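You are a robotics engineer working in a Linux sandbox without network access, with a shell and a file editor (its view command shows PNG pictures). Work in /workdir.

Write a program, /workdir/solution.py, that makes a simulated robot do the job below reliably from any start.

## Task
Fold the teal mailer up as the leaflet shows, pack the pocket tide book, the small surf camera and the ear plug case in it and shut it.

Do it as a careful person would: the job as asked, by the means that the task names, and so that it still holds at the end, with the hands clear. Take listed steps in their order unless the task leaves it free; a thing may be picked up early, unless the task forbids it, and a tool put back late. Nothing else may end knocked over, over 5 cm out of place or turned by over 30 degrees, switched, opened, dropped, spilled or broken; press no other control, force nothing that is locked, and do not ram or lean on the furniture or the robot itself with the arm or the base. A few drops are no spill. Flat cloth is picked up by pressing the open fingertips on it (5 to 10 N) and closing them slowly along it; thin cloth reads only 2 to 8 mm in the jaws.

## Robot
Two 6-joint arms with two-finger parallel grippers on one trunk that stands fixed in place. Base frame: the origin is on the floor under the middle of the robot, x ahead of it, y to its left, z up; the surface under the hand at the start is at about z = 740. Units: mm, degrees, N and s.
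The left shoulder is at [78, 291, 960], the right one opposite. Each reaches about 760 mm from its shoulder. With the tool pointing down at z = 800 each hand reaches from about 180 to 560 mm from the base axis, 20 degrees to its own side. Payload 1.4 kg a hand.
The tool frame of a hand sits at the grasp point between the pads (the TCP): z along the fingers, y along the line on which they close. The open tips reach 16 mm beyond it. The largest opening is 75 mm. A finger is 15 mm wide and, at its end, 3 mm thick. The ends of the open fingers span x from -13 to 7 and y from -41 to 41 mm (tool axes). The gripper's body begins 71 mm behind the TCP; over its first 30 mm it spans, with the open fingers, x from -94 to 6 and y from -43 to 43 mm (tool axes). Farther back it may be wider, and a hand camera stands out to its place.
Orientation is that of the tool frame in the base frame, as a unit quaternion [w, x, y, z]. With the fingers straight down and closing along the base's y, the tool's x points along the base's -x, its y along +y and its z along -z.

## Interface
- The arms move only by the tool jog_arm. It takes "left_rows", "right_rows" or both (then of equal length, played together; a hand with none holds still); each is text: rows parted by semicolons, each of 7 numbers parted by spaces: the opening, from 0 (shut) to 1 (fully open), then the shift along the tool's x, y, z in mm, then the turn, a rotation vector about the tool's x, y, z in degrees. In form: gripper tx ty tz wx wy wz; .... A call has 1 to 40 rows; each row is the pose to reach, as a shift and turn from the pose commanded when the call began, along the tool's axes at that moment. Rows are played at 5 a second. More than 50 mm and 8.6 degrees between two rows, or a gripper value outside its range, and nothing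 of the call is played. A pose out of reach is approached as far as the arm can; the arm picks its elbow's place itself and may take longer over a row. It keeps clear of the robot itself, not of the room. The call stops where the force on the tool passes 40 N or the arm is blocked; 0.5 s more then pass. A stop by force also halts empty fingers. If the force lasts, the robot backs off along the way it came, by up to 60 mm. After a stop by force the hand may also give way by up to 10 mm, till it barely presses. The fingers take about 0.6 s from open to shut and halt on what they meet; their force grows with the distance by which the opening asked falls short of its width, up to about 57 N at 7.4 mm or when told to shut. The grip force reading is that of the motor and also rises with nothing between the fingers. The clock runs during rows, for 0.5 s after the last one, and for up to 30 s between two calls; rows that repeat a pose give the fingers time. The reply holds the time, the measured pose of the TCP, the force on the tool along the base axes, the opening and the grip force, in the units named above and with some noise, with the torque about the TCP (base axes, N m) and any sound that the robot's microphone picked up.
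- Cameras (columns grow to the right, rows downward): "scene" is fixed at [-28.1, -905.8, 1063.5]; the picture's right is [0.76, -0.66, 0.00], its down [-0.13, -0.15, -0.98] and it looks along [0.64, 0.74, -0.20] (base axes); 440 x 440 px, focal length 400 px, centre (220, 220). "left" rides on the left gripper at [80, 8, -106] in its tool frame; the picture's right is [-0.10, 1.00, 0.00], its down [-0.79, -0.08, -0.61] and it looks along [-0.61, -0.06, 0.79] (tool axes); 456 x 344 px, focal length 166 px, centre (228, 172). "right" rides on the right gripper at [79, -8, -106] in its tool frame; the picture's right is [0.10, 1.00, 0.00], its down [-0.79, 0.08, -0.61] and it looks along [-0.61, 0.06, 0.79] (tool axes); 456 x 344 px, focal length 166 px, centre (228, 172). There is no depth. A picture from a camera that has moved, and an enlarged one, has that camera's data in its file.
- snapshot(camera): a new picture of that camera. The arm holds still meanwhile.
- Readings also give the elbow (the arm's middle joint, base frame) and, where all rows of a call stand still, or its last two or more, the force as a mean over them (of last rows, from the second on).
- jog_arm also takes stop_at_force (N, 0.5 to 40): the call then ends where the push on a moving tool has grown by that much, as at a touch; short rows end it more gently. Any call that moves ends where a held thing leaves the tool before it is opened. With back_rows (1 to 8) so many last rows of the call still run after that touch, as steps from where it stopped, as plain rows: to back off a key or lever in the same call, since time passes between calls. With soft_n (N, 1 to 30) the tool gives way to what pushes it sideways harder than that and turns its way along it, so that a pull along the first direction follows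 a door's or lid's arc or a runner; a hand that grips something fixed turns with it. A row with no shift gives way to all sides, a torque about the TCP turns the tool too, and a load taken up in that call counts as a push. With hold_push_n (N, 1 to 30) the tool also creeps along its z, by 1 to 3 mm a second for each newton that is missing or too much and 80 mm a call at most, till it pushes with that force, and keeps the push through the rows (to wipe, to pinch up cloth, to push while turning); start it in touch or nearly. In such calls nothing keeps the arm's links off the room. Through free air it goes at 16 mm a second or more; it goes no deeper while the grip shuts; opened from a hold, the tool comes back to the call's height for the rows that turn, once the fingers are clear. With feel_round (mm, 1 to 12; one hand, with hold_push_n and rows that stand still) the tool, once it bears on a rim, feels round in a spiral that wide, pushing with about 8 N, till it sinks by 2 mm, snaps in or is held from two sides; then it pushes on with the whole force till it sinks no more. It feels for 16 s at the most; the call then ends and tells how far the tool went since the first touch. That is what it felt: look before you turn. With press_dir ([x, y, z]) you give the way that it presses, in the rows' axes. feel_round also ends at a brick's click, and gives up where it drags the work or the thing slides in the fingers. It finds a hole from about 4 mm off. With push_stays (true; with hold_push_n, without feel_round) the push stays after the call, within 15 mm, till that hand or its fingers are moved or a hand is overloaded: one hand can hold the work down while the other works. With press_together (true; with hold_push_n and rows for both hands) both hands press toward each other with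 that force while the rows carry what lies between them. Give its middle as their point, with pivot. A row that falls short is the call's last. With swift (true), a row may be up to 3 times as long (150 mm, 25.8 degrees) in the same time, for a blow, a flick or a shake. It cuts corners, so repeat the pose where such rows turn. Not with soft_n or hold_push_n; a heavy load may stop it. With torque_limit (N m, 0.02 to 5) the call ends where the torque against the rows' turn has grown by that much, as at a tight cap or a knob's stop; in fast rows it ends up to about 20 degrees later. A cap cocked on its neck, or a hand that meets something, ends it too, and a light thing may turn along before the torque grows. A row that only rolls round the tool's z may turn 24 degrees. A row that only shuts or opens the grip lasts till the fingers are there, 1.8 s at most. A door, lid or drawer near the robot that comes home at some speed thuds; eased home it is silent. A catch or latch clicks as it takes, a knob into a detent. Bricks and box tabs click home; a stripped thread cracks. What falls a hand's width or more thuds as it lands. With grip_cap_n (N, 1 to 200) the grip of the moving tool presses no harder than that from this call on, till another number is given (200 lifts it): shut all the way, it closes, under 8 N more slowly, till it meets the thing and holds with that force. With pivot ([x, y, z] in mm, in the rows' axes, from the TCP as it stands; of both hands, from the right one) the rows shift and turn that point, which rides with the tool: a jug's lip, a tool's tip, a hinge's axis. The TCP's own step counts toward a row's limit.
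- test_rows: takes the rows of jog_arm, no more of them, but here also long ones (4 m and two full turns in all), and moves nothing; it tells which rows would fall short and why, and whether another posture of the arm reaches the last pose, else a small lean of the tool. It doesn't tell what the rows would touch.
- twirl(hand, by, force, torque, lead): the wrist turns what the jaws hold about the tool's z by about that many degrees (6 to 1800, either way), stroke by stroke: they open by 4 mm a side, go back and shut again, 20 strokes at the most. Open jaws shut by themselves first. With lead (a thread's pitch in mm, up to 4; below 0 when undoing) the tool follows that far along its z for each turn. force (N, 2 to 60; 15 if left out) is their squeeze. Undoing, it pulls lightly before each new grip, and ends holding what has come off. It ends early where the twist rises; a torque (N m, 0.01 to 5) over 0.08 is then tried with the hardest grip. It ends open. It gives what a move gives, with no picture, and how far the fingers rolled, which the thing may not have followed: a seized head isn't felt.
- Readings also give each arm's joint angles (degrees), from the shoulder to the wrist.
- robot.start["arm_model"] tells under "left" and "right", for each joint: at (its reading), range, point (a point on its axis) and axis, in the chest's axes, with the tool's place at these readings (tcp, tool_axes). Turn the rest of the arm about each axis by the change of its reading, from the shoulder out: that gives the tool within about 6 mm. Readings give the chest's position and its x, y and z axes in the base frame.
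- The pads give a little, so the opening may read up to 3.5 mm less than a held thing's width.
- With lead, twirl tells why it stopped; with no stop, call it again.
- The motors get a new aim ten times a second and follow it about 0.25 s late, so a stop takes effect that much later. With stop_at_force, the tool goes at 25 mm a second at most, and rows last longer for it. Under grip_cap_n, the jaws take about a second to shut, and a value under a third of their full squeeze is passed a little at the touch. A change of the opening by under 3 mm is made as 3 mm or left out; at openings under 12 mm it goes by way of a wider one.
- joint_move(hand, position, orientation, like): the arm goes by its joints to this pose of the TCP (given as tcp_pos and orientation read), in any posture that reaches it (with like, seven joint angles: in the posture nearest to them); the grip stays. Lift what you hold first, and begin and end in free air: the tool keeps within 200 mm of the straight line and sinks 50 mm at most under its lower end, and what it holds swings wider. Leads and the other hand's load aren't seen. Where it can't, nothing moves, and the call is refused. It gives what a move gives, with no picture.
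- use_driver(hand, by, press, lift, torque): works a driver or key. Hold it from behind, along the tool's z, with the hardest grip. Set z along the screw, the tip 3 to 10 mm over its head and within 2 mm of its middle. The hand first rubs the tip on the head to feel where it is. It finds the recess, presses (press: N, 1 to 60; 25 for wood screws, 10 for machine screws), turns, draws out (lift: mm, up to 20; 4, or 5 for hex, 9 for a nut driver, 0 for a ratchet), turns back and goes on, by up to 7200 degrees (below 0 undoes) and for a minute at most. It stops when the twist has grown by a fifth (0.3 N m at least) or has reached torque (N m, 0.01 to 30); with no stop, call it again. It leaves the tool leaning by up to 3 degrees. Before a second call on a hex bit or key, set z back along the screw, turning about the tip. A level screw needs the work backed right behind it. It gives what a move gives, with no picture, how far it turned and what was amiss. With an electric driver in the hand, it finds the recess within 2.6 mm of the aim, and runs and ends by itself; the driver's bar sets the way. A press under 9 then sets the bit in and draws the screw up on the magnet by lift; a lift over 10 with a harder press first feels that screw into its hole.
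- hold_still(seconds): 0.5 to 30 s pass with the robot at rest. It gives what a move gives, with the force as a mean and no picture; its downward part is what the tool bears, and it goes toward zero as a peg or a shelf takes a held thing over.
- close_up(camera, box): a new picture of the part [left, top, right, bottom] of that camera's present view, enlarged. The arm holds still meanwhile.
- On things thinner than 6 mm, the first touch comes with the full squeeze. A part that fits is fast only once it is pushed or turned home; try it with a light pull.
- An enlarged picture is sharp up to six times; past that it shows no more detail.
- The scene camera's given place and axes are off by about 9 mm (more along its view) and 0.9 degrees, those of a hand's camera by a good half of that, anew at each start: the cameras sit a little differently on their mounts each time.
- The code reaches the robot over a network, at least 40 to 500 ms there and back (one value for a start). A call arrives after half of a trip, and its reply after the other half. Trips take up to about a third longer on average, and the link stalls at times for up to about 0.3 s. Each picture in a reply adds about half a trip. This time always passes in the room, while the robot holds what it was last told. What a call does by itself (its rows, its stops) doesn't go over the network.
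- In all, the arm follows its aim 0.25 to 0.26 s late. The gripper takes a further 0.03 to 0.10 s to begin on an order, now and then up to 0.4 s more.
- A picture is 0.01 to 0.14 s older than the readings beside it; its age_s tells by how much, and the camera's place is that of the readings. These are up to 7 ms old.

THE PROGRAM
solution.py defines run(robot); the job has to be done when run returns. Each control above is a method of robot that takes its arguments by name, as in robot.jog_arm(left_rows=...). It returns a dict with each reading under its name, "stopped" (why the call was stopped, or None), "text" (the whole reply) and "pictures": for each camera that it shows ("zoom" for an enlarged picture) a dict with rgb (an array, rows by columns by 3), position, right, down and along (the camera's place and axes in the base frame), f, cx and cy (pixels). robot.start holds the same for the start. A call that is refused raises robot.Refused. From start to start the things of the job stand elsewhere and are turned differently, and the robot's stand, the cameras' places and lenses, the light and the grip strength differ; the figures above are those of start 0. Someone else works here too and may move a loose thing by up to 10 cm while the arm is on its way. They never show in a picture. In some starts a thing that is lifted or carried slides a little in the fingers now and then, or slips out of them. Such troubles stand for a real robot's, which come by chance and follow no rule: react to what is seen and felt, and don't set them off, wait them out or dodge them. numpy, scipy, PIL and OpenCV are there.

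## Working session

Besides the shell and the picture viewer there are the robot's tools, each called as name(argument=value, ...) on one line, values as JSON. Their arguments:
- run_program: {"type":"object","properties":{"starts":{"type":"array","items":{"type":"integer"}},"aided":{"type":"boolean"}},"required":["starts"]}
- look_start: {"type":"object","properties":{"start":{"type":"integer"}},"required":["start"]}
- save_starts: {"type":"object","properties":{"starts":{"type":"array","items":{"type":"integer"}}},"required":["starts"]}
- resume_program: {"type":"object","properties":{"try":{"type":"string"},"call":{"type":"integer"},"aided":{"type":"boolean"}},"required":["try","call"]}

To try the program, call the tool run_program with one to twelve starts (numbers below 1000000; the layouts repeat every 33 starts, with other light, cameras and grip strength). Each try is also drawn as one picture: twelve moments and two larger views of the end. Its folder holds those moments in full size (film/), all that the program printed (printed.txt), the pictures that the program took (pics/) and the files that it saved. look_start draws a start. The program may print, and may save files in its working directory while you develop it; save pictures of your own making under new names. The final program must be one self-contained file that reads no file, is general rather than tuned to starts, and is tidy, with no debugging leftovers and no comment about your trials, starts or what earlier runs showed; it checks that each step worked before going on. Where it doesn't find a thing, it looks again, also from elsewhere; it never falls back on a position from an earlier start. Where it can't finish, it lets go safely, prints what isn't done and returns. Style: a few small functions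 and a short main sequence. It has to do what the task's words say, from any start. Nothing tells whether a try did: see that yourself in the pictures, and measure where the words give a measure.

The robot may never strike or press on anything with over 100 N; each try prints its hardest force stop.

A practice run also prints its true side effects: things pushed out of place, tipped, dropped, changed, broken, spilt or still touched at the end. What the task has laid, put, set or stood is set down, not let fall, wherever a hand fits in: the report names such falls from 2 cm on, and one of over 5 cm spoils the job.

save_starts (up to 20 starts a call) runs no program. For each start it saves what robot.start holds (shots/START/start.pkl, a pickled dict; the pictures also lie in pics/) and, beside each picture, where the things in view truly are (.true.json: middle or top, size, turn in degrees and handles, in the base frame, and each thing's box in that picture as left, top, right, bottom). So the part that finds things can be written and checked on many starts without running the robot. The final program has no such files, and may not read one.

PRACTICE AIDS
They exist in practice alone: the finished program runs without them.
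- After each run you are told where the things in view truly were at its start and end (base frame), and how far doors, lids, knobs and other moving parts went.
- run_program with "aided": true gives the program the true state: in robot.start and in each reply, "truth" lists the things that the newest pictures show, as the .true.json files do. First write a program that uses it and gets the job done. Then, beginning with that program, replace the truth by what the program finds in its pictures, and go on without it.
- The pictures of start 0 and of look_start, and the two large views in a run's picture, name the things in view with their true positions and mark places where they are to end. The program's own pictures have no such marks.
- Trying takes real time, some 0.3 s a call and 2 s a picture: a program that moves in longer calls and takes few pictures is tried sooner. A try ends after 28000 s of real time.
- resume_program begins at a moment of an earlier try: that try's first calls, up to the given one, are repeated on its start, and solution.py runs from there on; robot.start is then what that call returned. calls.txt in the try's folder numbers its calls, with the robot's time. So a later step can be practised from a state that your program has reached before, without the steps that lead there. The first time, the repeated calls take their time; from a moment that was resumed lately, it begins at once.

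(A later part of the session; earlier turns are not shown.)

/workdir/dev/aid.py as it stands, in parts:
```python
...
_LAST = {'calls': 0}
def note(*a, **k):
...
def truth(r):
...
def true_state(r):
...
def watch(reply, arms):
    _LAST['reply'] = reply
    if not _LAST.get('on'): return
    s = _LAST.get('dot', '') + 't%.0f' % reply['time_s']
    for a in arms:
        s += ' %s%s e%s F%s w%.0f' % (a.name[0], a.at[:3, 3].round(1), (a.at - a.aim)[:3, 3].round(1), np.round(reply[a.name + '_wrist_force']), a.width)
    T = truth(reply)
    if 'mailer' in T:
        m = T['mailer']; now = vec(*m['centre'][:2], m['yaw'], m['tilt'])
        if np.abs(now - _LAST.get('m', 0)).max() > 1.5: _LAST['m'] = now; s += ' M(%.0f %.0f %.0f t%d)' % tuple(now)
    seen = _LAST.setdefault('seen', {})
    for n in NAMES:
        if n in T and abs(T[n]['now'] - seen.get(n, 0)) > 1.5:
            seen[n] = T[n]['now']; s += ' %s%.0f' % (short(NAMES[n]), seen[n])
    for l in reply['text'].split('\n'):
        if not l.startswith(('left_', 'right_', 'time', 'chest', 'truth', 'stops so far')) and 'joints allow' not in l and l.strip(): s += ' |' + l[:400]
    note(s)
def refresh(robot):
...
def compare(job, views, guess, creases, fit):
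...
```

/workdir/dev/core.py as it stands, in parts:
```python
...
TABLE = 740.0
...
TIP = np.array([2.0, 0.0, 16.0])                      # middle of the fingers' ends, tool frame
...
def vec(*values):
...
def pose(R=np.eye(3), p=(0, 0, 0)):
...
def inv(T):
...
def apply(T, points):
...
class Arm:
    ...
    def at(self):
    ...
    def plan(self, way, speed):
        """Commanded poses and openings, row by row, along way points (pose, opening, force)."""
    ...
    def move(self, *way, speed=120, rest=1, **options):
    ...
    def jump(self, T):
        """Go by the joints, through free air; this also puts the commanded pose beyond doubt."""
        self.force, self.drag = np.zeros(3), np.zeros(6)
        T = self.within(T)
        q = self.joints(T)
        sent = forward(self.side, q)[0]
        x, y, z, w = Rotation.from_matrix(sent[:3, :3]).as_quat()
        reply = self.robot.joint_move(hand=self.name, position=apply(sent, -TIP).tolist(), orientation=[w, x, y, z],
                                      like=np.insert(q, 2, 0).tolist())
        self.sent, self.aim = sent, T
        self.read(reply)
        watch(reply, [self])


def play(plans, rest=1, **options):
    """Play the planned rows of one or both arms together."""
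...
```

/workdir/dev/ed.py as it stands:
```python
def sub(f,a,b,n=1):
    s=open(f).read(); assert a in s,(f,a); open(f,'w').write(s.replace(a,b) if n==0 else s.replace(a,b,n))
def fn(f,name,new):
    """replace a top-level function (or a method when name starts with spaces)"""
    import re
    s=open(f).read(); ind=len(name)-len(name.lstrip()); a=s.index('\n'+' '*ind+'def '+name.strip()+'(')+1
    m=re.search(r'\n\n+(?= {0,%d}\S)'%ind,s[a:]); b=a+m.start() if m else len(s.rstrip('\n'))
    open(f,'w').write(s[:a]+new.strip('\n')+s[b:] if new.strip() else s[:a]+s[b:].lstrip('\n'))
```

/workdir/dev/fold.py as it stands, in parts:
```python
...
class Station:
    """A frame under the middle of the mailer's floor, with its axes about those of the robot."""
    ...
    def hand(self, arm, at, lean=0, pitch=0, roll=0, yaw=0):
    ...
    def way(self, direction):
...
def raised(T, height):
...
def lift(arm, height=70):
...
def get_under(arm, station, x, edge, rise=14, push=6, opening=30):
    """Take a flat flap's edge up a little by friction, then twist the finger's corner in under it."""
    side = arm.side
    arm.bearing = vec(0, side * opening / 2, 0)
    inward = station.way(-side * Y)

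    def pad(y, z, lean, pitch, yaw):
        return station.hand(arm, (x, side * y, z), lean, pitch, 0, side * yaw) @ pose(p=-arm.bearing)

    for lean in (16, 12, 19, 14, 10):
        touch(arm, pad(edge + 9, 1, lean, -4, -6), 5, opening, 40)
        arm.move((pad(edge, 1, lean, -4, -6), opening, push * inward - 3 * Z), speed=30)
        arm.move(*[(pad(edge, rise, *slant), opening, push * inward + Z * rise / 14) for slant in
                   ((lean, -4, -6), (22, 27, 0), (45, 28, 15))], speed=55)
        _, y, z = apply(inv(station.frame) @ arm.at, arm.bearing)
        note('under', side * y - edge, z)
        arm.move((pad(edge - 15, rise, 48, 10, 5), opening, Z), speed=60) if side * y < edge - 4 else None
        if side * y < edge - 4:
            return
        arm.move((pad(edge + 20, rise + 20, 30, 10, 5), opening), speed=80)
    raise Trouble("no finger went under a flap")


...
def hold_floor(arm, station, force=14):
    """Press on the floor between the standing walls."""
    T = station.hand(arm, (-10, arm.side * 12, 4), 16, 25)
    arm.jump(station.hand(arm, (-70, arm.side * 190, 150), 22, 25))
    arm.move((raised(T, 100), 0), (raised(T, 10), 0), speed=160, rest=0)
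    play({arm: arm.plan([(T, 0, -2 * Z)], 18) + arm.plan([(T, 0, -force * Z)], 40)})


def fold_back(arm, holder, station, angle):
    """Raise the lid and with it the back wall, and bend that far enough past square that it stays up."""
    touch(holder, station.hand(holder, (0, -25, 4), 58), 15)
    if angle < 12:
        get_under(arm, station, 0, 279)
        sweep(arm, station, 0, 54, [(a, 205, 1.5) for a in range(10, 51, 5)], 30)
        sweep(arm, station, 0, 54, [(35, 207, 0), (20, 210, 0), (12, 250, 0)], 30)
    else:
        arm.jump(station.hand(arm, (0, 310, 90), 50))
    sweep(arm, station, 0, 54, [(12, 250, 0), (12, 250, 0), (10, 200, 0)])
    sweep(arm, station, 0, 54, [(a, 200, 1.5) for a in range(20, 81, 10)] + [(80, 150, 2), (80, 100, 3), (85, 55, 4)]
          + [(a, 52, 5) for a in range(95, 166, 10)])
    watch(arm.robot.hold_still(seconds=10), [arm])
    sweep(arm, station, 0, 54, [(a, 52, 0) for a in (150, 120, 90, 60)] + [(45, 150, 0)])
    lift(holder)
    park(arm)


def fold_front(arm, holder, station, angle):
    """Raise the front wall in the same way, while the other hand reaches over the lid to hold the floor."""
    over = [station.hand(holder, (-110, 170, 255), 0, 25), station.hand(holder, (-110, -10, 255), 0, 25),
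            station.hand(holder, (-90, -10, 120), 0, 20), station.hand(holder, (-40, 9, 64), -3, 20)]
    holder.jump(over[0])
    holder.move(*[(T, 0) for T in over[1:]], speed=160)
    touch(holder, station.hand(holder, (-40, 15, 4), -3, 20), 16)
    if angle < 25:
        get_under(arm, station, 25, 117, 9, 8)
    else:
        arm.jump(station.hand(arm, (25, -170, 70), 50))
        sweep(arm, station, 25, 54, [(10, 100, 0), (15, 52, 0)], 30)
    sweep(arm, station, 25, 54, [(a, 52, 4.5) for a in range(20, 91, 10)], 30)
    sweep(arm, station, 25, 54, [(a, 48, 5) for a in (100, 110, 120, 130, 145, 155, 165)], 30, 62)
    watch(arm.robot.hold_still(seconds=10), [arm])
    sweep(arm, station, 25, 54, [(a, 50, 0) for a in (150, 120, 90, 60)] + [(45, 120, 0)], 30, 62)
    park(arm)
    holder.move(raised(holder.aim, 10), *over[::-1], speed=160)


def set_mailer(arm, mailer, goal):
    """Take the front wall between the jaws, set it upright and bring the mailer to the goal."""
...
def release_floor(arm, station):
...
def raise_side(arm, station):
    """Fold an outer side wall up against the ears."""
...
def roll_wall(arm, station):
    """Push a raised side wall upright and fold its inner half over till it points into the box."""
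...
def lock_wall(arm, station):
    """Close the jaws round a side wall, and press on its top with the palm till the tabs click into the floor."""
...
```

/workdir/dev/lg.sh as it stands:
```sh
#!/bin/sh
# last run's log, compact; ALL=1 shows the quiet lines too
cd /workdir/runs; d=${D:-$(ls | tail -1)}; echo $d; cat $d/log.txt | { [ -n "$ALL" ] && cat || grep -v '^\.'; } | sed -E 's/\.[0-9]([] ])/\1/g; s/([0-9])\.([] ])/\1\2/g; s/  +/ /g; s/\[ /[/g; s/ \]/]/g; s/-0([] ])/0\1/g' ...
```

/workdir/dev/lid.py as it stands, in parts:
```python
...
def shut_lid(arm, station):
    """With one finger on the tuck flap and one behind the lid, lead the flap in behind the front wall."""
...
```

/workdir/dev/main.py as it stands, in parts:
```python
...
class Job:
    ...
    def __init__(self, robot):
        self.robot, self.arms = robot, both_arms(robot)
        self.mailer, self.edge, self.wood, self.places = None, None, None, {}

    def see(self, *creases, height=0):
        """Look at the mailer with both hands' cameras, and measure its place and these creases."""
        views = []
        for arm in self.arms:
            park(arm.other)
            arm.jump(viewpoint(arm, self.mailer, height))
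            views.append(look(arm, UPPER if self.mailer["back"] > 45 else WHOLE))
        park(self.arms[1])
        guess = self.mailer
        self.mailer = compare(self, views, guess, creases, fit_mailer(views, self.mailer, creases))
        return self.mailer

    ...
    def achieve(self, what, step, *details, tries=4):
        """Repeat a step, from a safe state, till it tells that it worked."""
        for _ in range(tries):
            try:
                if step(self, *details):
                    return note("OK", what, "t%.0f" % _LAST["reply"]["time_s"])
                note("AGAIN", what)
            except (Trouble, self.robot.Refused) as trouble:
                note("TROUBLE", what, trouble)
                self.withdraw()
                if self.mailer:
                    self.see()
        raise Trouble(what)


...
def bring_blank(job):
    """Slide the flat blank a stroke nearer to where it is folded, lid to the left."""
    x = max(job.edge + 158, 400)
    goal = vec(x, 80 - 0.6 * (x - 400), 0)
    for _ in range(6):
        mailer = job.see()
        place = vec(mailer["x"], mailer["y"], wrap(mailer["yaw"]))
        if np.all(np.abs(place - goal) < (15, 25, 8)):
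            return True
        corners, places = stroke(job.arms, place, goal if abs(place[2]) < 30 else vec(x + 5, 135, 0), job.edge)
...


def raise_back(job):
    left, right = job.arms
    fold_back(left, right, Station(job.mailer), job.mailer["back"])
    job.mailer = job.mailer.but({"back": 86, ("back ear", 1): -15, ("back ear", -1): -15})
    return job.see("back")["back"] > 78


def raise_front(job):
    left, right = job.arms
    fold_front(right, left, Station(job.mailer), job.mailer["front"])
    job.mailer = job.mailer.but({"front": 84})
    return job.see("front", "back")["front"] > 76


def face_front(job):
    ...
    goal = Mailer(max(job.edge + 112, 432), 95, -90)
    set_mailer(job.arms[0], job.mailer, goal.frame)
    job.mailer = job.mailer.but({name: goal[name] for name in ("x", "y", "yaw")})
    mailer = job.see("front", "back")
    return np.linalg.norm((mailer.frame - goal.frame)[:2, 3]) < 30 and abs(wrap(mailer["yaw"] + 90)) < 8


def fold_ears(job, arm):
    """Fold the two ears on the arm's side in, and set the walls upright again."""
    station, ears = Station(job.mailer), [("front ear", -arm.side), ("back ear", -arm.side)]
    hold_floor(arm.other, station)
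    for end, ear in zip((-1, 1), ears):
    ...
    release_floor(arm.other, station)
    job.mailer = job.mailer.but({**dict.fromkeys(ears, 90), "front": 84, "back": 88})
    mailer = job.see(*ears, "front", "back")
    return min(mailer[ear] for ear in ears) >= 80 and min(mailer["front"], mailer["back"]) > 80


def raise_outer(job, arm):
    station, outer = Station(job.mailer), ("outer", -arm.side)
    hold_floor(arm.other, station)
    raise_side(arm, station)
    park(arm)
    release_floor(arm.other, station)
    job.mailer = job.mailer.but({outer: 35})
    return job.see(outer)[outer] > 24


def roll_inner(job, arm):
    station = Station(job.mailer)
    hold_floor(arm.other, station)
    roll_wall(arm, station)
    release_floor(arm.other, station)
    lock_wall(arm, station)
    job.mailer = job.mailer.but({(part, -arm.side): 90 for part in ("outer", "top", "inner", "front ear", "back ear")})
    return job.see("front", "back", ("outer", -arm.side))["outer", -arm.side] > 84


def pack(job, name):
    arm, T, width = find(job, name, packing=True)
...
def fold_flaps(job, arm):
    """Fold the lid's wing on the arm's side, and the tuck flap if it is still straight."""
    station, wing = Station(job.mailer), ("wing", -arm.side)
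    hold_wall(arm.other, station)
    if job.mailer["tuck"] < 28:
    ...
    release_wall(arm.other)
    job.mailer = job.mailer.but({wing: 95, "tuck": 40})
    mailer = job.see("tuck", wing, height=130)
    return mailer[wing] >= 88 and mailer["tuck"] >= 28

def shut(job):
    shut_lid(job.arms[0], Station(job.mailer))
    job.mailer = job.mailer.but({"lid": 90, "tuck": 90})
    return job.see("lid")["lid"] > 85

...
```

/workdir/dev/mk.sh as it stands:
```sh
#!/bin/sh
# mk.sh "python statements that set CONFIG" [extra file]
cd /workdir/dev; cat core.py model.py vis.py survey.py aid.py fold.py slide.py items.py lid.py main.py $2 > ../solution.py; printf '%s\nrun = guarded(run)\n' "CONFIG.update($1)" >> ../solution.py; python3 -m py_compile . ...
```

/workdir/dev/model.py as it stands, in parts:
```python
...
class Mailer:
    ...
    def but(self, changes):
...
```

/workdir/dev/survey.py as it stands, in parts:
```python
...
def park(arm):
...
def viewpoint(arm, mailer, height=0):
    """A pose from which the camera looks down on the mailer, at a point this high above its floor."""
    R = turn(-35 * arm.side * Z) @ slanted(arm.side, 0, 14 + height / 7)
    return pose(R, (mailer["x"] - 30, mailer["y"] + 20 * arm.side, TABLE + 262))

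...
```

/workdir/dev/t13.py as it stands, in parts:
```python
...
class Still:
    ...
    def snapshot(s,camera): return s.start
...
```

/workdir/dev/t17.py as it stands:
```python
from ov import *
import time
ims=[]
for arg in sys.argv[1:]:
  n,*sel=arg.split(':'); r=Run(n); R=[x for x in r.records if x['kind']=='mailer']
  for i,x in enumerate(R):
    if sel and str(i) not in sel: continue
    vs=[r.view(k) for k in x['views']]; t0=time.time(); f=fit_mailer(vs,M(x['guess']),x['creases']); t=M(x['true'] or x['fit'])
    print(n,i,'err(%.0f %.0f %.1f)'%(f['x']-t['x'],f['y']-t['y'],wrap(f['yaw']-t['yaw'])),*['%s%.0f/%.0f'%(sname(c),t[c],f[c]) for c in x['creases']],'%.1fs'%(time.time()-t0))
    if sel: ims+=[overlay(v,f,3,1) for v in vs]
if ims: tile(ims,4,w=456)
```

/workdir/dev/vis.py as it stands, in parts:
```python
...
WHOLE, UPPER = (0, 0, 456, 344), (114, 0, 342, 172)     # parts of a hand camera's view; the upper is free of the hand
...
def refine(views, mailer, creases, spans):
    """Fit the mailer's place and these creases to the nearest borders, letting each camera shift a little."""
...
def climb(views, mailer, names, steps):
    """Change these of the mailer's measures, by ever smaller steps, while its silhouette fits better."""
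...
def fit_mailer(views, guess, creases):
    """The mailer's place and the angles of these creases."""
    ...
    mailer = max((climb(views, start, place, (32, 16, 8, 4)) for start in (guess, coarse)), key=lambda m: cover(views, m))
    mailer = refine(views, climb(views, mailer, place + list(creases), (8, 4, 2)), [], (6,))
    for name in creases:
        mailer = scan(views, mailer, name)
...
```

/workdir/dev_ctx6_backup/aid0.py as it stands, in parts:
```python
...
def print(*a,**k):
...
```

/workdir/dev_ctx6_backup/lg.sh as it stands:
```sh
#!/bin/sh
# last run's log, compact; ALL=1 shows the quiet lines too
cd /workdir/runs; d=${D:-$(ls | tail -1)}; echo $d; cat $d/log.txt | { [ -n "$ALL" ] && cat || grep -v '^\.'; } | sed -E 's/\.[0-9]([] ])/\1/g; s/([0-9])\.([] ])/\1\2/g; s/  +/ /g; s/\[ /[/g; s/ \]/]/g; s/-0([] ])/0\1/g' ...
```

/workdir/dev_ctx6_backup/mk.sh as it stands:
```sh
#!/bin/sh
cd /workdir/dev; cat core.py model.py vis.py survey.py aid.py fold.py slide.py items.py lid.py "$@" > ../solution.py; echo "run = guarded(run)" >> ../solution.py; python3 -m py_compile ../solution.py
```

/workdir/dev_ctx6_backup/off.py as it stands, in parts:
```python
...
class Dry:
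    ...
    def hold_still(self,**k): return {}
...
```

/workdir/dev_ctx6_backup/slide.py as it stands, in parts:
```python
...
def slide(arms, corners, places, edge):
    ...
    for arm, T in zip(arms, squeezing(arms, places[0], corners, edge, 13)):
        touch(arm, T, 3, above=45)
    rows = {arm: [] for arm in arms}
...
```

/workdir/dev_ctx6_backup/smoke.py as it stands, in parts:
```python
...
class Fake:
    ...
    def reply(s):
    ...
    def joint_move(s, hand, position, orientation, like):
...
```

```bash
cd /workdir/dev; python3 - <<'E'
from ed import *
sub('vis.py','''    mailer = refine(views, climb(views, mailer, place + list(creases), (8, 4, 2)), [], (6,))
''','''    mailer = climb(views, mailer, place + list(creases), (8, 4, 2))
    own = [climb([view], mailer, place[:2], (4, 2, 1)) for view in views]
    mailer = mailer.but({name: np.mean([each[name] for each in own]) for name in place[:2]})
    for view, each in zip(views, own):
        view.at = mailer.frame @ inv(each.frame) @ view.at
    mailer = refine(views, mailer, [], (6,))
''')
sub('survey.py','(mailer["x"] - 30, mailer["y"] + 20 * arm.side, TABLE + 262)','(mailer["x"] - 55, mailer["y"] + 37 * arm.side, TABLE + 268)')
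fn('fold.py','touch','''
def press(arm, T, force, opening=0):
    """Come down on the board or the table, gently, and push on it."""
    arm.move((raised(T, 10), opening), rest=0)
    play({arm: arm.plan([(T, opening, -2 * Z)], 18) + arm.plan([(T, opening, force * Z), (T, opening, force)], 40)})
    note('  touch', arm.name, force[2], '%.1f' % (apply(arm.at, [(x, y * (opening / 2 + 2), 0) for x in (-5, 4.5) for y in (1, -1)])[:, 2].min() - TABLE))


def touch(arm, T, force, opening=0, above=60):
    arm.jump(raised(T, above))
    press(arm, T, force, opening)
''')
sub('fold.py','''        touch(arm, pad(edge + 9, 1, lean, -4, -6), 5, opening, 40)
''','''        level = 0
        touch(arm, pad(edge + 9, 1, lean, -4, -6), -5 * Z, opening, 40)
        level = apply(arm.at, arm.bearing)[2] - TABLE - 5
''')
sub('fold.py','(x, side * y, z), lean, pitch, 0, side * yaw)','(x, side * y, level + z), lean, pitch, 0, side * yaw)')
sub('fold.py',"note('under', side * y - edge, z)","note('  under %.0f %.0f' % (side * y - edge, z - level))")
sub('fold.py','''    arm.move((raised(T, 100), 0), (raised(T, 10), 0), speed=160, rest=0)
    play({arm: arm.plan([(T, 0, -2 * Z)], 18) + arm.plan([(T, 0, -force * Z)], 40)})
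''','''    arm.move((raised(T, 100), 0), (raised(T, 40), 0), speed=160, rest=0)
    press(arm, T, -force * Z)
''')
sub('fold.py','station.hand(holder, (0, -25, 4), 58), 15)','station.hand(holder, (0, -25, 4), 58), vec(0, 1, -15))')
sub('fold.py','touch(holder, station.hand(holder, (-40, 15, 4), -3, 20), 16)','press(holder, station.hand(holder, (-40, 15, 4), -3, 20), vec(0, -2.5, -14))')
sub('slide.py','touch(arm, T, 3, above=45)','touch(arm, T, -3 * Z, above=45)')
sub('aid.py','''    T = truth(reply)
    if 'mailer' in T:
        m''','''    if len(arms) == 1 and np.linalg.norm(arms[0].other.force) > 5: s += ' H%s' % np.round(reply[arms[0].other.name + '_wrist_force'])
    T = truth(reply)
    if 'mailer' in T:
        m''')
sub('main.py','''    def see(self, *creases, height=0):
        """Look at the mailer with both hands' cameras, and measure its place and these creases."""
''','''    def expect(self, angles, height=0):
        """Note which creases the step at hand changes, and to what; give the frame to work in."""
        self.coming, self.height = angles, height
        return Station(self.mailer)

    def see(self):
        """Look at the mailer with both hands' cameras, and measure its place and the creases at hand."""
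''')
sub('main.py','viewpoint(arm, self.mailer, height)','viewpoint(arm, self.mailer, self.height)')
sub('main.py','''UPPER if self.mailer["back"] > 45 else WHOLE))''','''UPPER if self.coming or self.mailer["back"] > 45 else WHOLE))''')
sub('main.py','''        guess = self.mailer
        self.mailer = compare(self, views, guess, creases, fit_mailer(views, self.mailer, creases))
''','''        guess, creases = self.mailer.but(self.coming), list(self.coming)
        self.mailer = compare(self, views, guess, creases, fit_mailer(views, guess, creases))
''')
sub('main.py','''None, None, None, {}
''','''None, None, None, {}
        self.coming, self.height = {}, 0
''')
sub('main.py','''        for _ in range(tries):
            try:
''','''        self.coming = {}
        for _ in range(tries):
            try:
''')
fn('main.py','raise_back','''
def raise_back(job):
    if job.mailer["back"] < 78:
        fold_back(*job.arms, job.expect({"back": 86}), job.mailer["back"])
        job.mailer = job.mailer.but({("back ear", 1): -15, ("back ear", -1): -15})
    return job.see()["back"] >= 78
''')
fn('main.py','raise_front','''
def raise_front(job):
    if job.mailer["front"] < 76:
        fold_front(*job.arms[::-1], job.expect({"front": 84, "back": 86}), job.mailer["front"])
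    return job.see()["front"] >= 76
''')
sub('main.py','''    set_mailer(job.arms[0], job.mailer, goal.frame)
''','''    job.expect({"front": 86, "back": 86})
    set_mailer(job.arms[0], job.mailer, goal.frame)
''')
sub('main.py','mailer = job.see("front", "back")','mailer = job.see()')
sub('main.py','''    station, ears = Station(job.mailer), [("front ear", -arm.side), ("back ear", -arm.side)]
''','''    ears = [("front ear", -arm.side), ("back ear", -arm.side)]
    station = job.expect({**dict.fromkeys(ears, 90), "front": 84, "back": 88})
''')
sub('main.py','''    job.mailer = job.mailer.but({**dict.fromkeys(ears, 90), "front": 84, "back": 88})
    mailer = job.see(*ears, "front", "back")
''','''    mailer = job.see()
''')
fn('main.py','raise_outer','''
def raise_outer(job, arm):
    outer = ("outer", -arm.side)
    station = job.expect({outer: 33, "back": job.mailer["back"]})
    if job.mailer[outer] < 20:
        hold_floor(arm.other, station)
        raise_side(arm, station)
        park(arm)
        release_floor(arm.other, station)
    return job.see()[outer] >= 20
''')
fn('main.py','roll_inner','''
def roll_inner(job, arm):
    outer = ("outer", -arm.side)
    station = job.expect({outer: 90, "back": 89})
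    hold_floor(arm.other, station)
    roll_wall(arm, station)
    release_floor(arm.other, station)
    lock_wall(arm, station)
    job.mailer = job.mailer.but({"front": 89, **{(part, -arm.side): 90 for part in ("top", "inner", "front ear", "back ear")}})
    return job.see()[outer] > 84
''')
sub('main.py','''    station, wing = Station(job.mailer), ("wing", -arm.side)
''','''    wing = ("wing", -arm.side)
    station = job.expect({"lid": 0, "tuck": 40, wing: 95}, 130)
''')
sub('main.py','''    job.mailer = job.mailer.but({wing: 95, "tuck": 40})
    mailer = job.see("tuck", wing, height=130)
''','''    mailer = job.see()
''')
sub('main.py','''    shut_lid(job.arms[0], Station(job.mailer))
    job.mailer = job.mailer.but({"lid": 90, "tuck": 90})
    return job.see("lid")["lid"] > 85''','''    shut_lid(job.arms[0], job.expect({"lid": 90, "tuck": 90}))
    return job.see()["lid"] > 85''')
sub('main.py','self.coming = {}\n        for','self.coming, self.height = {}, 0\n        for')
sub('main.py','tries=4','tries=5')
sub('core.py','''        reply = self.robot.joint_move(hand=self.name, position=apply(sent, -TIP).tolist(), orientation=[w, x, y, z],
                                      like=np.insert(q, 2, 0).tolist())
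''','''        reply = self.robot.joint_move(hand=self.name, position=apply(sent, -TIP).tolist(), orientation=[w, x, y, z],
                                      like=np.insert(q, 2, 0).tolist())
''')
E
python3 t17.py 69 | tail -9; ./mk.sh "truth=False"; grep -n "stage" ../runs/069_start18/log.txt | tr '\n' ' '
```

```text
69 7 err(-2 32 -10.7) 0.6s
69 8 err(2 1 -0.8) fr86/86 ba81/81 2.7s
69 9 err(0 -2 -0.7) fr86/85 ba80/80 2.7s
69 10 err(2 -2 0.1) Lfe95/95 Lbe84/84 fr85/83 ba90/90 4.9s
69 11 err(3 -2 0.1) Rfe95/25 Rbe86/86 fr86/84 ba91/90 4.6s
69 12 err(6 -0 -0.3) Ro0/26 1.5s
69 13 err(0 -3 0.4) Ro0/30 1.6s
69 14 err(1 -2 0.3) Ro0/41 1.6s
69 15 err(1 -2 0.2) Ro0/42 1.6s
7:.stage 1 44.6 23:.stage 2 72.7 39:.stage 3 91.2 55:.stage 4 111.4 130:.stage 5 221.2 159:.stage 6 285.9 234:.stage 7 443.2 248:.stage 8 473.4 282:.stage 9 556.2 315:.stage 10 639.6 
```

run_program(starts=[18], aided=true)

```text
start 18: the program ran to its end; ended at 1039 s after 567 calls; force stops 1, the hardest at 40 N; side effects: none; picture: runs/070_start18/film.png
truly, at the start (base frame, mm): teal mailer middle [433.0, 79.0, 741.0], turned 175.0 degrees; pocket tide book middle [633.0, 312.0, 748.0], turned 135.0 degrees; teal mailer inside top [432.0, 75.0, 743.0], turned 175.0 degrees; small surf camera middle [420.0, -291.0, 752.0], turned 172.0 degrees; ear plug case middle [297.0, 305.0, 749.0], turned -176.0 degrees; teal mailer right back ear middle [315.0, 4.0, 741.0], turned to 0.0 degrees (shut 90.0, open 0.0); teal mailer right lid wing middle [316.0, -82.0, 741.0], turned to 0.0 degrees (shut 90.0, open 0.0); teal mailer right wall top middle [276.0, 92.0, 741.0], turned to -0.0 degrees (shut 90.0, open 0.0); teal mailer right inner wall middle [242.0,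 95.0, 741.0], turned to -0.0 degrees (shut 90.0, open 0.0); teal mailer right outer wall middle [311.0, 89.0, 741.0], turned to -0.0 degrees (shut 90.0, open 0.0); teal mailer right front ear middle [329.0, 172.0, 741.0], turned to -0.0 degrees (shut 90.0, open 0.0); teal mailer back wall middle [426.0, -7.0, 741.0], turned to -0.0 degrees (shut 90.0, open 0.0); teal mailer lid middle [418.0, -90.0, 741.0], turned to -0.0 degrees (shut 90.0, open 0.0); teal mailer front wall middle [440.0, 164.0, 741.0], turned to 0.0 degrees (shut 90.0, open 0.0); teal mailer tuck flap middle [412.0, -170.0, 741.0], turned to -0.0 degrees (shut 90.0, open 0.0); teal mailer left lid wing middle [521.0, -99.0, 741.0], turned to 0.0 degrees (shut 90.0, open 0.0)
truly, at the end (base frame, mm): teal mailer middle [459.0, 86.0, 741.0], turned -94.0 degrees; teal mailer inside top [463.0, 86.0, 743.0], turned -94.0 degrees; small surf camera middle [432.0, 104.0, 755.0], turned -93.0 degrees; teal mailer left wall top middle [465.0, 173.0, 805.0], turned to 88.4 degrees (shut 90.0, open 0.0); teal mailer left front ear middle [434.0, 175.0, 772.0], turned to 89.5 degrees (shut 90.0, open 0.0); teal mailer left outer wall middle [465.0, 177.0, 773.0], turned to 89.6 degrees (shut 90.0, open 0.0); teal mailer left inner wall middle [464.0, 170.0, 774.0], turned to 91.0 degrees (shut 90.0, open 0.0); teal mailer left back ear middle [494.0, 171.0, 771.0], turned to 89.5 degrees (shut 90.0, open 0.0); teal mailer front wall middle [404.0, 90.0, 773.0], turned to 89.3 degrees (shut 90.0, open 0.0); teal mailer tuck flap middle [407.0, 89.0, 772.0], turned to 88.1 degrees (shut 90.0, open 0.0); teal mailer lid middle [459.0, 86.0, 802.0], turned to 91.5 degrees (shut 90.0, open 0.0); teal mailer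 back wall middle [512.0, 82.0, 773.0], turned to 91.0 degrees (shut 90.0, open 0.0)
truly, parts that move: teal mailer right back ear turns from 90 (shut) to 0 (open) degrees: 0 at the start, -50.7 to 147.4 on the way, 89.5 at the end; teal mailer right lid wing turns from 90 (shut) to 0 (open) degrees: 0 at the start, -1.5 to 157.2 on the way, 92.2 at the end; teal mailer right wall top turns from 90 (shut) to 0 (open) degrees: -0 at the start, -0.1 to 98.8 on the way, 89.7 at the end; teal mailer right inner wall turns from 90 (shut) to 0 (open) degrees: -0 at the start, -0.1 to 111 on the way, 89.6 at the end; teal mailer right outer wall turns from 90 (shut) to 0 (open) degrees: -0 at the start, -0 to 90.4 on the way, 89.6 at the end; teal mailer right front ear turns from 90 (shut) to 0 (open) degrees: -0 at the start, -25.4 to 153 on the way, 89.5 at the end; teal mailer back wall turns from 90 (shut) to 0 (open) degrees: -0 at the start, -0 to 152.7 on the way, 91 at the end; teal mailer lid turns from 90 (shut) to 0 (open) degrees: -0 at the start, -10.9 to 91.5 on the way, 91.5 at the end
```

```bash
cd /workdir/dev; W=260 ./lg.sh 150 | grep -v "located\|calibr\|sight\|stroke\|touch.* -3 "
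```

```text
070_start18
edge 230 wood [184 140 90] spots [-3 -34] [0 2] [-13 0]
OK finding the mailer t44
 err [2 1] -8
OK setting the case aside t71
 err [8 -7] -0
OK setting the book aside t90
 err [2 -2] 0
OK setting the camera aside t110
 see (442 85 176) err(3 -1 -0)
 see (395 85 150) err(1 -1 -0)
 see (399 113 114) err(1 -1 -0)
 see (396 106 19) err(2 -1 -1)
 see (403 82 4) err(2 -1 -1)
OK placing the blank t219
 touch right -15 3.8
 touch left -5 6.3
 under -23 18
 see (404 81 4) err(1 0 -1) ba91/91
OK raising the back wall t283
 touch left -14 5.7
 touch right -5 5.1
 under -7 9
TROUBLE raising the front wall a move was stopped: stopped in row 10 (left hand): the force on the tool passed its limit at 40 N (the readings are from after the stop); the commanded pose is now the measured one
 see (399 157 19) err(1 -1 -0) fr68/68 ba81/81
 touch left -14 5.5
 see (399 158 20) err(1 0 -1) fr86/86 ba81/81
OK raising the front wall t381
 see (433 96 -89) err(1 -2 -1) fr86/136 ba81/80
OK turning the mailer t410
 touch right -14 5.3
 see (437 95 -91) err(4 -1 -1) Lfe95/98 Lbe85/85 fr85/83 ba92/91
OK folding the left ears t494
 touch left -14 4.1
 see (439 95 -91) err(5 -2 -1) Rfe91/89 Rbe87/86 fr87/85 ba89/88
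OK folding the right ears t578
 touch left -14 4.3
 touch right -5 3.8
 under -22 23
 see (439 95 -91) err(4 -1 -0) Ro0/32 ba88/88
OK folding the right outer wall t624
 touch right -14 5.5
 touch left -5 6.5
 under -20 19
 see (440 95 -91) err(3 -1 -0) Lo0/31 ba86/85
OK folding the left outer wall t668
 touch right -14 5.3
 see (442 100 -94) err(0 -2 -0) Lo90/89 ba88/88
OK folding the left inner wall t722
 touch left -14 4.0
 see (445 94 -92) err(0 -1 -1) Ro90/87 ba88/89
OK folding the right inner wall t775
 err [8 2] -0
 see (448 92 -92) err(0 -2 -0)
 in box [0 -40 11] 178 0
OK packing the book t809
 err [6 7] -51
 see (454 92 -92) err(0 -3 -1)
 in box [21 24 12] 138 0
OK packing the case t839
 err [0 0] -0
 see (454 92 -92) err(0 -3 -0)
 in box [-26 16 15] -93 0
OK packing the camera t871
 see (454 96 -92) err(2 -3 -1) li-1/-2 tu38/40 Lw98/97
OK folding the lid's left wing t944
 see (453 93 -92) err(1 -2 -1) li-1/-1 tu38/38 Rw93/92
OK folding the lid's right wing t994
 li34 tu115 []
30 li42 tu113 []
42 li52 tu111 []
54 li62 tu107 []
66 li69 tu106 []
 see (468 93 -93) err(1 0 -0) li92/109 tu88/91
OK shutting the lid t1039
```

View /workdir/runs/070_start18/film.png

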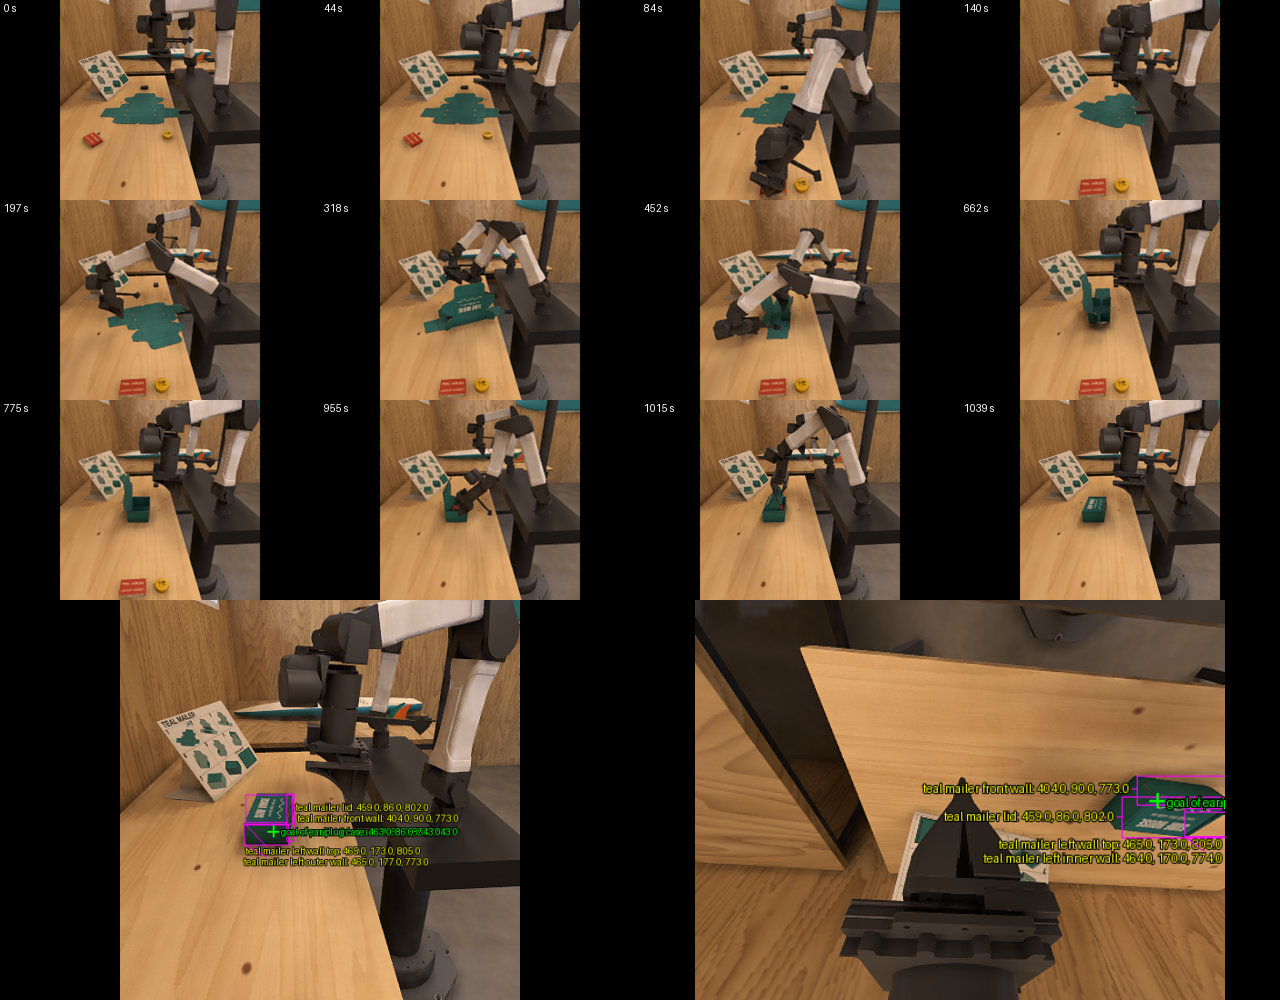

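```bash
cd /workdir/dev; cp -r /workdir/dev /workdir/dev_070; ALL=1 W=230 ./lg.sh 1000 | awk '/OK raising the back/{f=1} /TROUBLE/{if(f)exit} f{print}' | cut -c1-200 | tail -9; python3 t17.py 70:7:8:22
```

```text
.t297 r[433 -28 753] e[-2 0 -1] F[0 2 1] w30 H[-3 3 22]
.t299 r[434 -29 750] e[-1 0 4] F[-2 -1 9] w30 H[-2 2 22]
 touch right -5 5.1
.t301 r[434 -15 751] e[-1 4 5] F[-4 -10 5] w31 H[-2 2 22]
.t305 r[435 -16 761] e[-4 6 0] F[1 -4 0] w30 H[-3 2 23] fr9
 under -7 9
.t308 r[433 -15 757] e[-4 -5 -4] F[-5 -2 2] w30 H[-2 2 21]
.t311 r[428 39 802] e[-4 0 -2] F[-2 -6 0] w30 H[-3 3 23] fr90
.t313 r[434 65 790] e[0 0 0] F[5 0 -1] w30 M(394 91 6 t0) fr117 ba86 |stopped in row 10 (left hand): the force on the tool passed its limit at 40 N (the readings are from after the stop); the commande
70 7 err(1 -0 -0.7) fr86/86 ba81/81 3.1s
70 8 err(1 -2 -0.8) fr86/136 ba81/80 3.0s
```

```bash
cd /workdir/dev; cat > rs.sh <<'E'
#!/bin/sh
# rs.sh RUN -> stage numbers with their call numbers
d=$(ls -d /workdir/runs/$(printf %03d $1)_* | head -1); [ -n "$2" ] && d=$(ls -d /workdir/runs/$(printf %03d $1)_start$2)
python3 - $d <<'P'
import sys,re
d=sys.argv[1]; calls=[(int(l.split()[0]),float(l.split()[1])) for l in open(d+'/calls.txt') if l[0].isdigit()]
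out=[]
for l in open(d+'/log.txt'):
    if l.startswith('.stage'):
        k,t=l.split()[1:]; out.append('%s:%d'%(k,min(calls,key=lambda c:abs(c[1]-float(t)))[0]))
print(d.split('/')[-1],*out)
P
E
chmod +x rs.sh; ./rs.sh 70
cat > x1.py <<'E'
_sweep = sweep
def sweep(arm, station, x, crease, path, *a):
    if path[0][0] != 100: return _sweep(arm, station, x, crease, path, *a)
    for p in path[:4]:
        try: _sweep(arm, station, x, crease, [p], *a)
        finally:
            note(arm.other.at[:3, 3], arm.other.q); arm.robot.snapshot(camera='right'); arm.robot.snapshot(camera='left'); arm.robot.close_up(camera='scene', box=[120, 130, 330, 300])
    raise SystemExit
E
./mk.sh 'resume=("070_start18",6),until="turning"' x1.py
```

```text
070_start18 1:68 2:81 3:94 4:107 5:173 6:198 7:240 8:253 9:287 10:320 11:341 12:363 13:391 14:419 15:438 16:457 17:477 18:512 19:538
```

```bash
cd /workdir/dev; sed -i 's/raise SystemExit/raise KeyError/' x1.py; ./mk.sh 'resume=("070_start18",6),until="turning"' x1.py
```

```text
(no output)
```

resume_program(try="070_start18", call=198, aided=true)

```text
start 18: the program ran to its end; ended at 316 s after 27 calls; force stops 0; side effects: lost mailer is still touched; picture: runs/071_start18/film.png
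truly, at the start (base frame, mm): teal mailer middle [433.0, 79.0, 741.0], turned 175.0 degrees; pocket tide book middle [633.0, 312.0, 748.0], turned 135.0 degrees; teal mailer inside top [432.0, 75.0, 743.0], turned 175.0 degrees; small surf camera middle [420.0, -291.0, 752.0], turned 172.0 degrees; ear plug case middle [297.0, 305.0, 749.0], turned -176.0 degrees; teal mailer right back ear middle [315.0, 4.0, 741.0], turned to 0.0 degrees (shut 90.0, open 0.0); teal mailer right lid wing middle [316.0, -82.0, 741.0], turned to 0.0 degrees (shut 90.0, open 0.0); teal mailer right wall top middle [276.0, 92.0, 741.0], turned to -0.0 degrees (shut 90.0, open 0.0); teal mailer right inner wall middle [242.0, 95.0, 741.0], turned to -0.0 degrees (shut 90.0, open 0.0); teal mailer right outer wall middle [311.0, 89.0, 741.0], turned to -0.0 degrees (shut 90.0, open 0.0); teal mailer right front ear middle [329.0, 172.0, 741.0], turned to -0.0 degrees (shut 90.0, open 0.0); teal mailer back wall middle [426.0, -7.0, 741.0], turned to -0.0 degrees (shut 90.0, open 0.0); teal mailer lid middle [418.0, -90.0, 741.0], turned to -0.0 degrees (shut 90.0, open 0.0); teal mailer front wall middle [440.0, 164.0, 741.0], turned to 0.0 degrees (shut 90.0, open 0.0); teal mailer tuck flap middle [412.0, -170.0, 741.0], turned to -0.0 degrees (shut 90.0, open 0.0); teal mailer left lid wing middle [521.0, -99.0, 741.0], turned to 0.0 degrees (shut 90.0, open 0.0)
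truly, at the end (base frame, mm): teal mailer middle [395.0, 76.0, 741.0], turned 3.0 degrees; pocket tide book middle [432.0, 553.0, 748.0], turned -180.0 degrees; teal mailer inside top [395.0, 80.0, 743.0], turned 3.0 degrees; ear plug case middle [342.0, 551.0, 749.0], turned -178.0 degrees; teal mailer back wall middle [392.0, 132.0, 773.0], turned to 87.4 degrees (shut 90.0, open 0.0); teal mailer front wall middle [399.0, -9.0, 742.0], turned to 0.7 degrees (shut 90.0, open 0.0); teal mailer left back ear middle [283.0, 137.0, 771.0], turned to -26.7 degrees (shut 90.0, open 0.0); teal mailer left outer wall middle [272.0, 70.0, 742.0], turned to 0.0 degrees (shut 90.0, open 0.0); teal mailer right outer wall middle [517.0, 83.0, 742.0], turned to 0.1 degrees (shut 90.0, open 0.0); teal mailer lid middle [392.0, 136.0, 857.0], turned to -0.4 degrees (shut 90.0, open 0.0); teal mailer right front ear middle [510.0, -2.0, 742.0], turned to 0.2 degrees (shut 90.0, open 0.0); teal mailer left wall top middle [238.0, 68.0, 742.0], turned to 0.3 degrees (shut 90.0, open 0.0); teal mailer left lid wing middle [289.0, 130.0, 857.0], turned to 0.1 degrees (shut 90.0, open 0.0); teal mailer left front ear middle [288.0, -13.0, 742.0], turned to 0.1 degrees (shut 90.0, open 0.0); teal mailer right back ear middle [500.0, 148.0, 771.0], turned to -26.7 degrees (shut 90.0, open 0.0); teal mailer right lid wing middle [494.0, 142.0, 857.0], turned to -1.4 degrees (shut 90.0, open 0.0)
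truly, parts that move: teal mailer right back ear turns from 90 (shut) to 0 (open) degrees: 0 at the start, -50.7 to 0.1 on the way, -26.7 at the end; teal mailer right lid wing turns from 90 (shut) to 0 (open) degrees: 0 at the start, -1.5 to 0.1 on the way, -1.4 at the end; teal mailer right wall top turns from 90 (shut) to 0 (open) degrees: -0 at the start, -0 to 0.2 on the way, 0.2 at the end; teal mailer right inner wall turns from 90 (shut) to 0 (open) degrees: -0 at the start, -0 to -0 on the way, 0 at the end; teal mailer right outer wall turns from 90 (shut) to 0 (open) degrees: -0 at the start, -0 to 0.3 on the way, 0.1 at the end; teal mailer right front ear turns from 90 (shut) to 0 (open) degrees: -0 at the start, -0 to 0.3 on the way, 0.2 at the end; teal mailer back wall turns from 90 (shut) to 0 (open) degrees: -0 at the start, -0 to 152.7 on the way, 87.4 at the end; teal mailer lid turns from 90 (shut) to 0 (open) degrees: -0 at the start, -10.9 to 11.9 on the way, -0.4 at the end
ERR KeyError()
```

```bash
cd /workdir/dev; ALL=1 W=170 ./lg.sh 100 | grep -A12 under | head -16; d=$(ls -d ../runs/071*); python3 sheet.py ../v/a.png 3 456 $(ls $d/pics/*.png | tail -6)
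```

```text
 under -39 34
.t306 r[438 -6 765] e[1 2 4] F[-2 0 2] w30 H[-2 2 22]
.t309 r[430 54 816] e[-3 16 11] F[-6 -2 1] w30 H[-3 3 22]
.t310 r[424 54 803] e[-8 9 1] F[0 0 2] w30 H[-4 3 23]
[360 94 747] [37 33 115 19 103 38]
.t312 r[426 60 796] e[-6 8 -3] F[-4 -1 2] w30 H[-3 2 22]
[360 94 747] [37 33 115 19 103 38]
.t314 r[426 67 789] e[-5 8 -6] F[-1 -1 1] w30 H[-2 2 22]
[360 94 747] [37 33 115 19 103 38]
.t315 r[424 71 779] e[-6 5 -11] F[-2 -2 2] w30 H[-3 2 22]
[360 94 747] [37 33 115 19 103 38]
in run
 job.achieve(*step)
```

View /workdir/v/a.png

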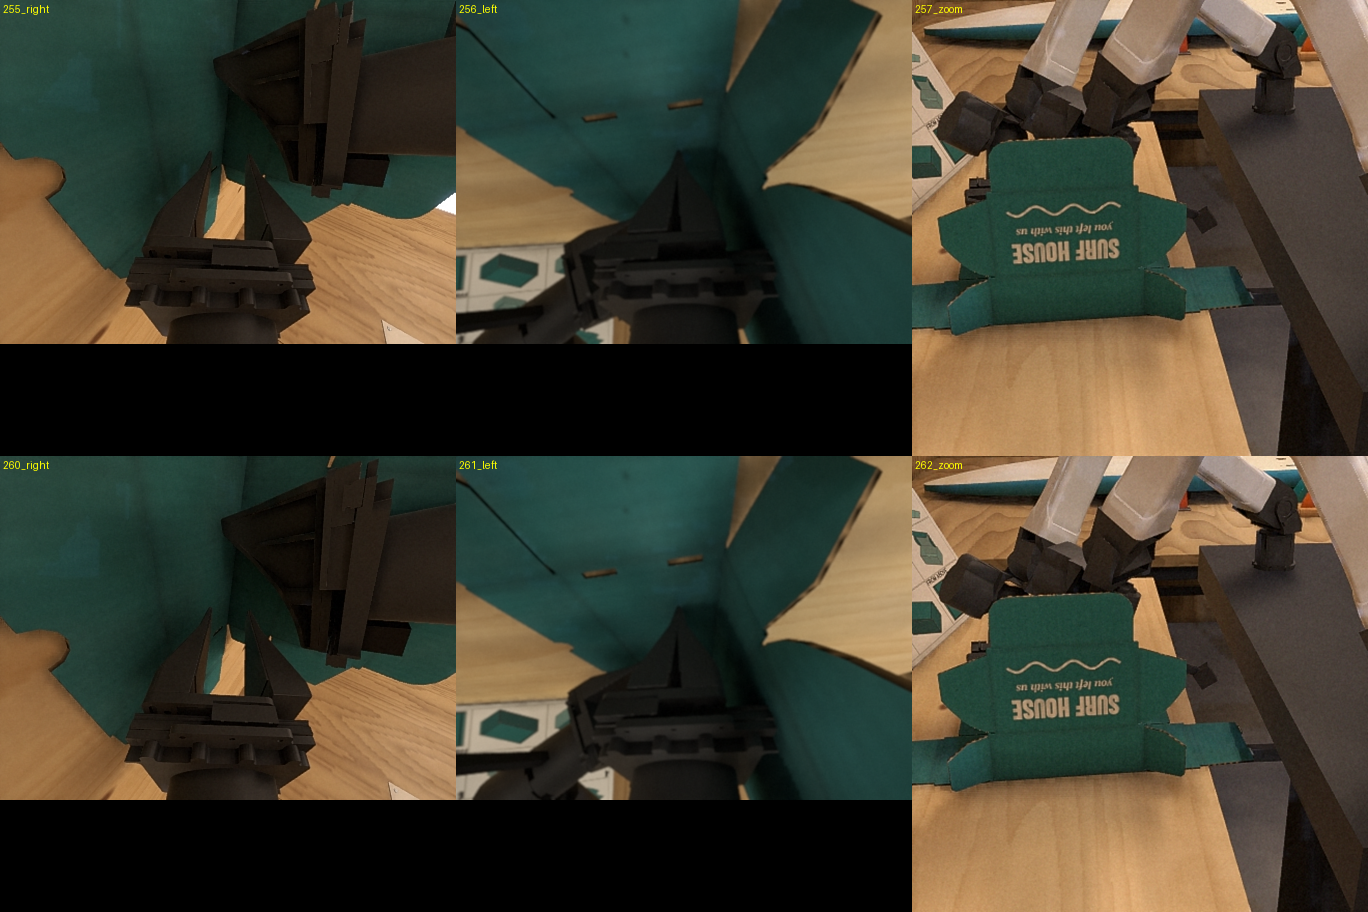

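```bash
cd /workdir/dev; ALL=1 W=170 ./lg.sh 100 | grep -B5 "under -39" ; cat > x1.py <<'E'
def fold_front(arm, holder, station, angle):
    over = [station.hand(holder, (-110, 170, 255), 0, 25), station.hand(holder, (-110, -10, 255), 0, 25),
            station.hand(holder, (-90, -10, 120), 0, 20), station.hand(holder, (-40, 9, 64), -3, 20)]
    holder.jump(over[0])
    holder.move(*[(T, 0) for T in over[1:]], speed=160)
    press(holder, station.hand(holder, (-40, 15, 4), -3, 20), vec(0, -2.5, -14))
    side, opening, x, edge = -1, 30, 25, 117
    arm.bearing = vec(0, side * opening / 2, 0); inward = station.way(-side * Y)
    def pad(y, z, lean, pitch, yaw): return station.hand(arm, (x, side * y, level + z), lean, pitch, 0, side * yaw) @ pose(p=-arm.bearing)
    def now(): return apply(inv(station.frame) @ arm.at, arm.bearing)[1:] * (side, 1) - (edge, level)
    for rise, push, lean, up in [(9, 8, 16, .6), (9, 8, 10, .6), (6, 8, 16, .4), (6, 8, 10, .4), (9, 6, 12, .6), (6, 10, 12, 1), (3, 8, 12, 2), (12, 8, 12, 1)] * 3:
        level = 0
        touch(arm, pad(edge + 9, 1, lean, -4, -6), -5 * Z, opening, 40)
        level = apply(arm.at, arm.bearing)[2] - TABLE - 5
        arm.move((pad(edge, 1, lean, -4, -6), opening, push * inward - 3 * Z), speed=30); a = now()
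        arm.move(*[(pad(edge, rise, *slant), opening, push * inward + Z * up) for slant in ((lean, -4, -6), (22, 27, 0), (45, 28, 15))], speed=55)
        b = now(); f = true_state(refresh(arm.robot))
        note('T', rise, push, lean, up, a, b, 'fr%.0f y%.0f' % (f['front'], f['y']))
        arm.move((pad(edge + 20, rise + 20, 30, 10, 5) if b[0] < -20 else pad(edge + 20, rise, 40, 20, 5), opening), speed=80)
        if true_state(refresh(arm.robot))['front'] > 1.5:
            note('rest', _LAST['state']['front']); touch(arm, pad(edge - 12, 3, 10, 0, 0), -6 * Z, opening, 50); arm.robot.hold_still(seconds=3); lift(arm, 40)
    raise KeyError
E
./mk.sh 'resume=("070_start18",6),until="turning"' x1.py
```

```text
.t295 r[433 -29 753] e[-2 0 -1] F[-1 1 2] w30 H[-3 3 23]
.t297 r[434 -29 749] e[-1 0 4] F[-2 0 10] w30 H[-3 3 21]
 touch right -5 5.0
.t299 r[434 -15 751] e[0 4 5] F[-4 -11 5] w31 H[-3 3 22]
.t303 r[429 13 787] e[-10 37 26] F[0 0 1] w30 H[-2 3 22]
 under -39 34
```

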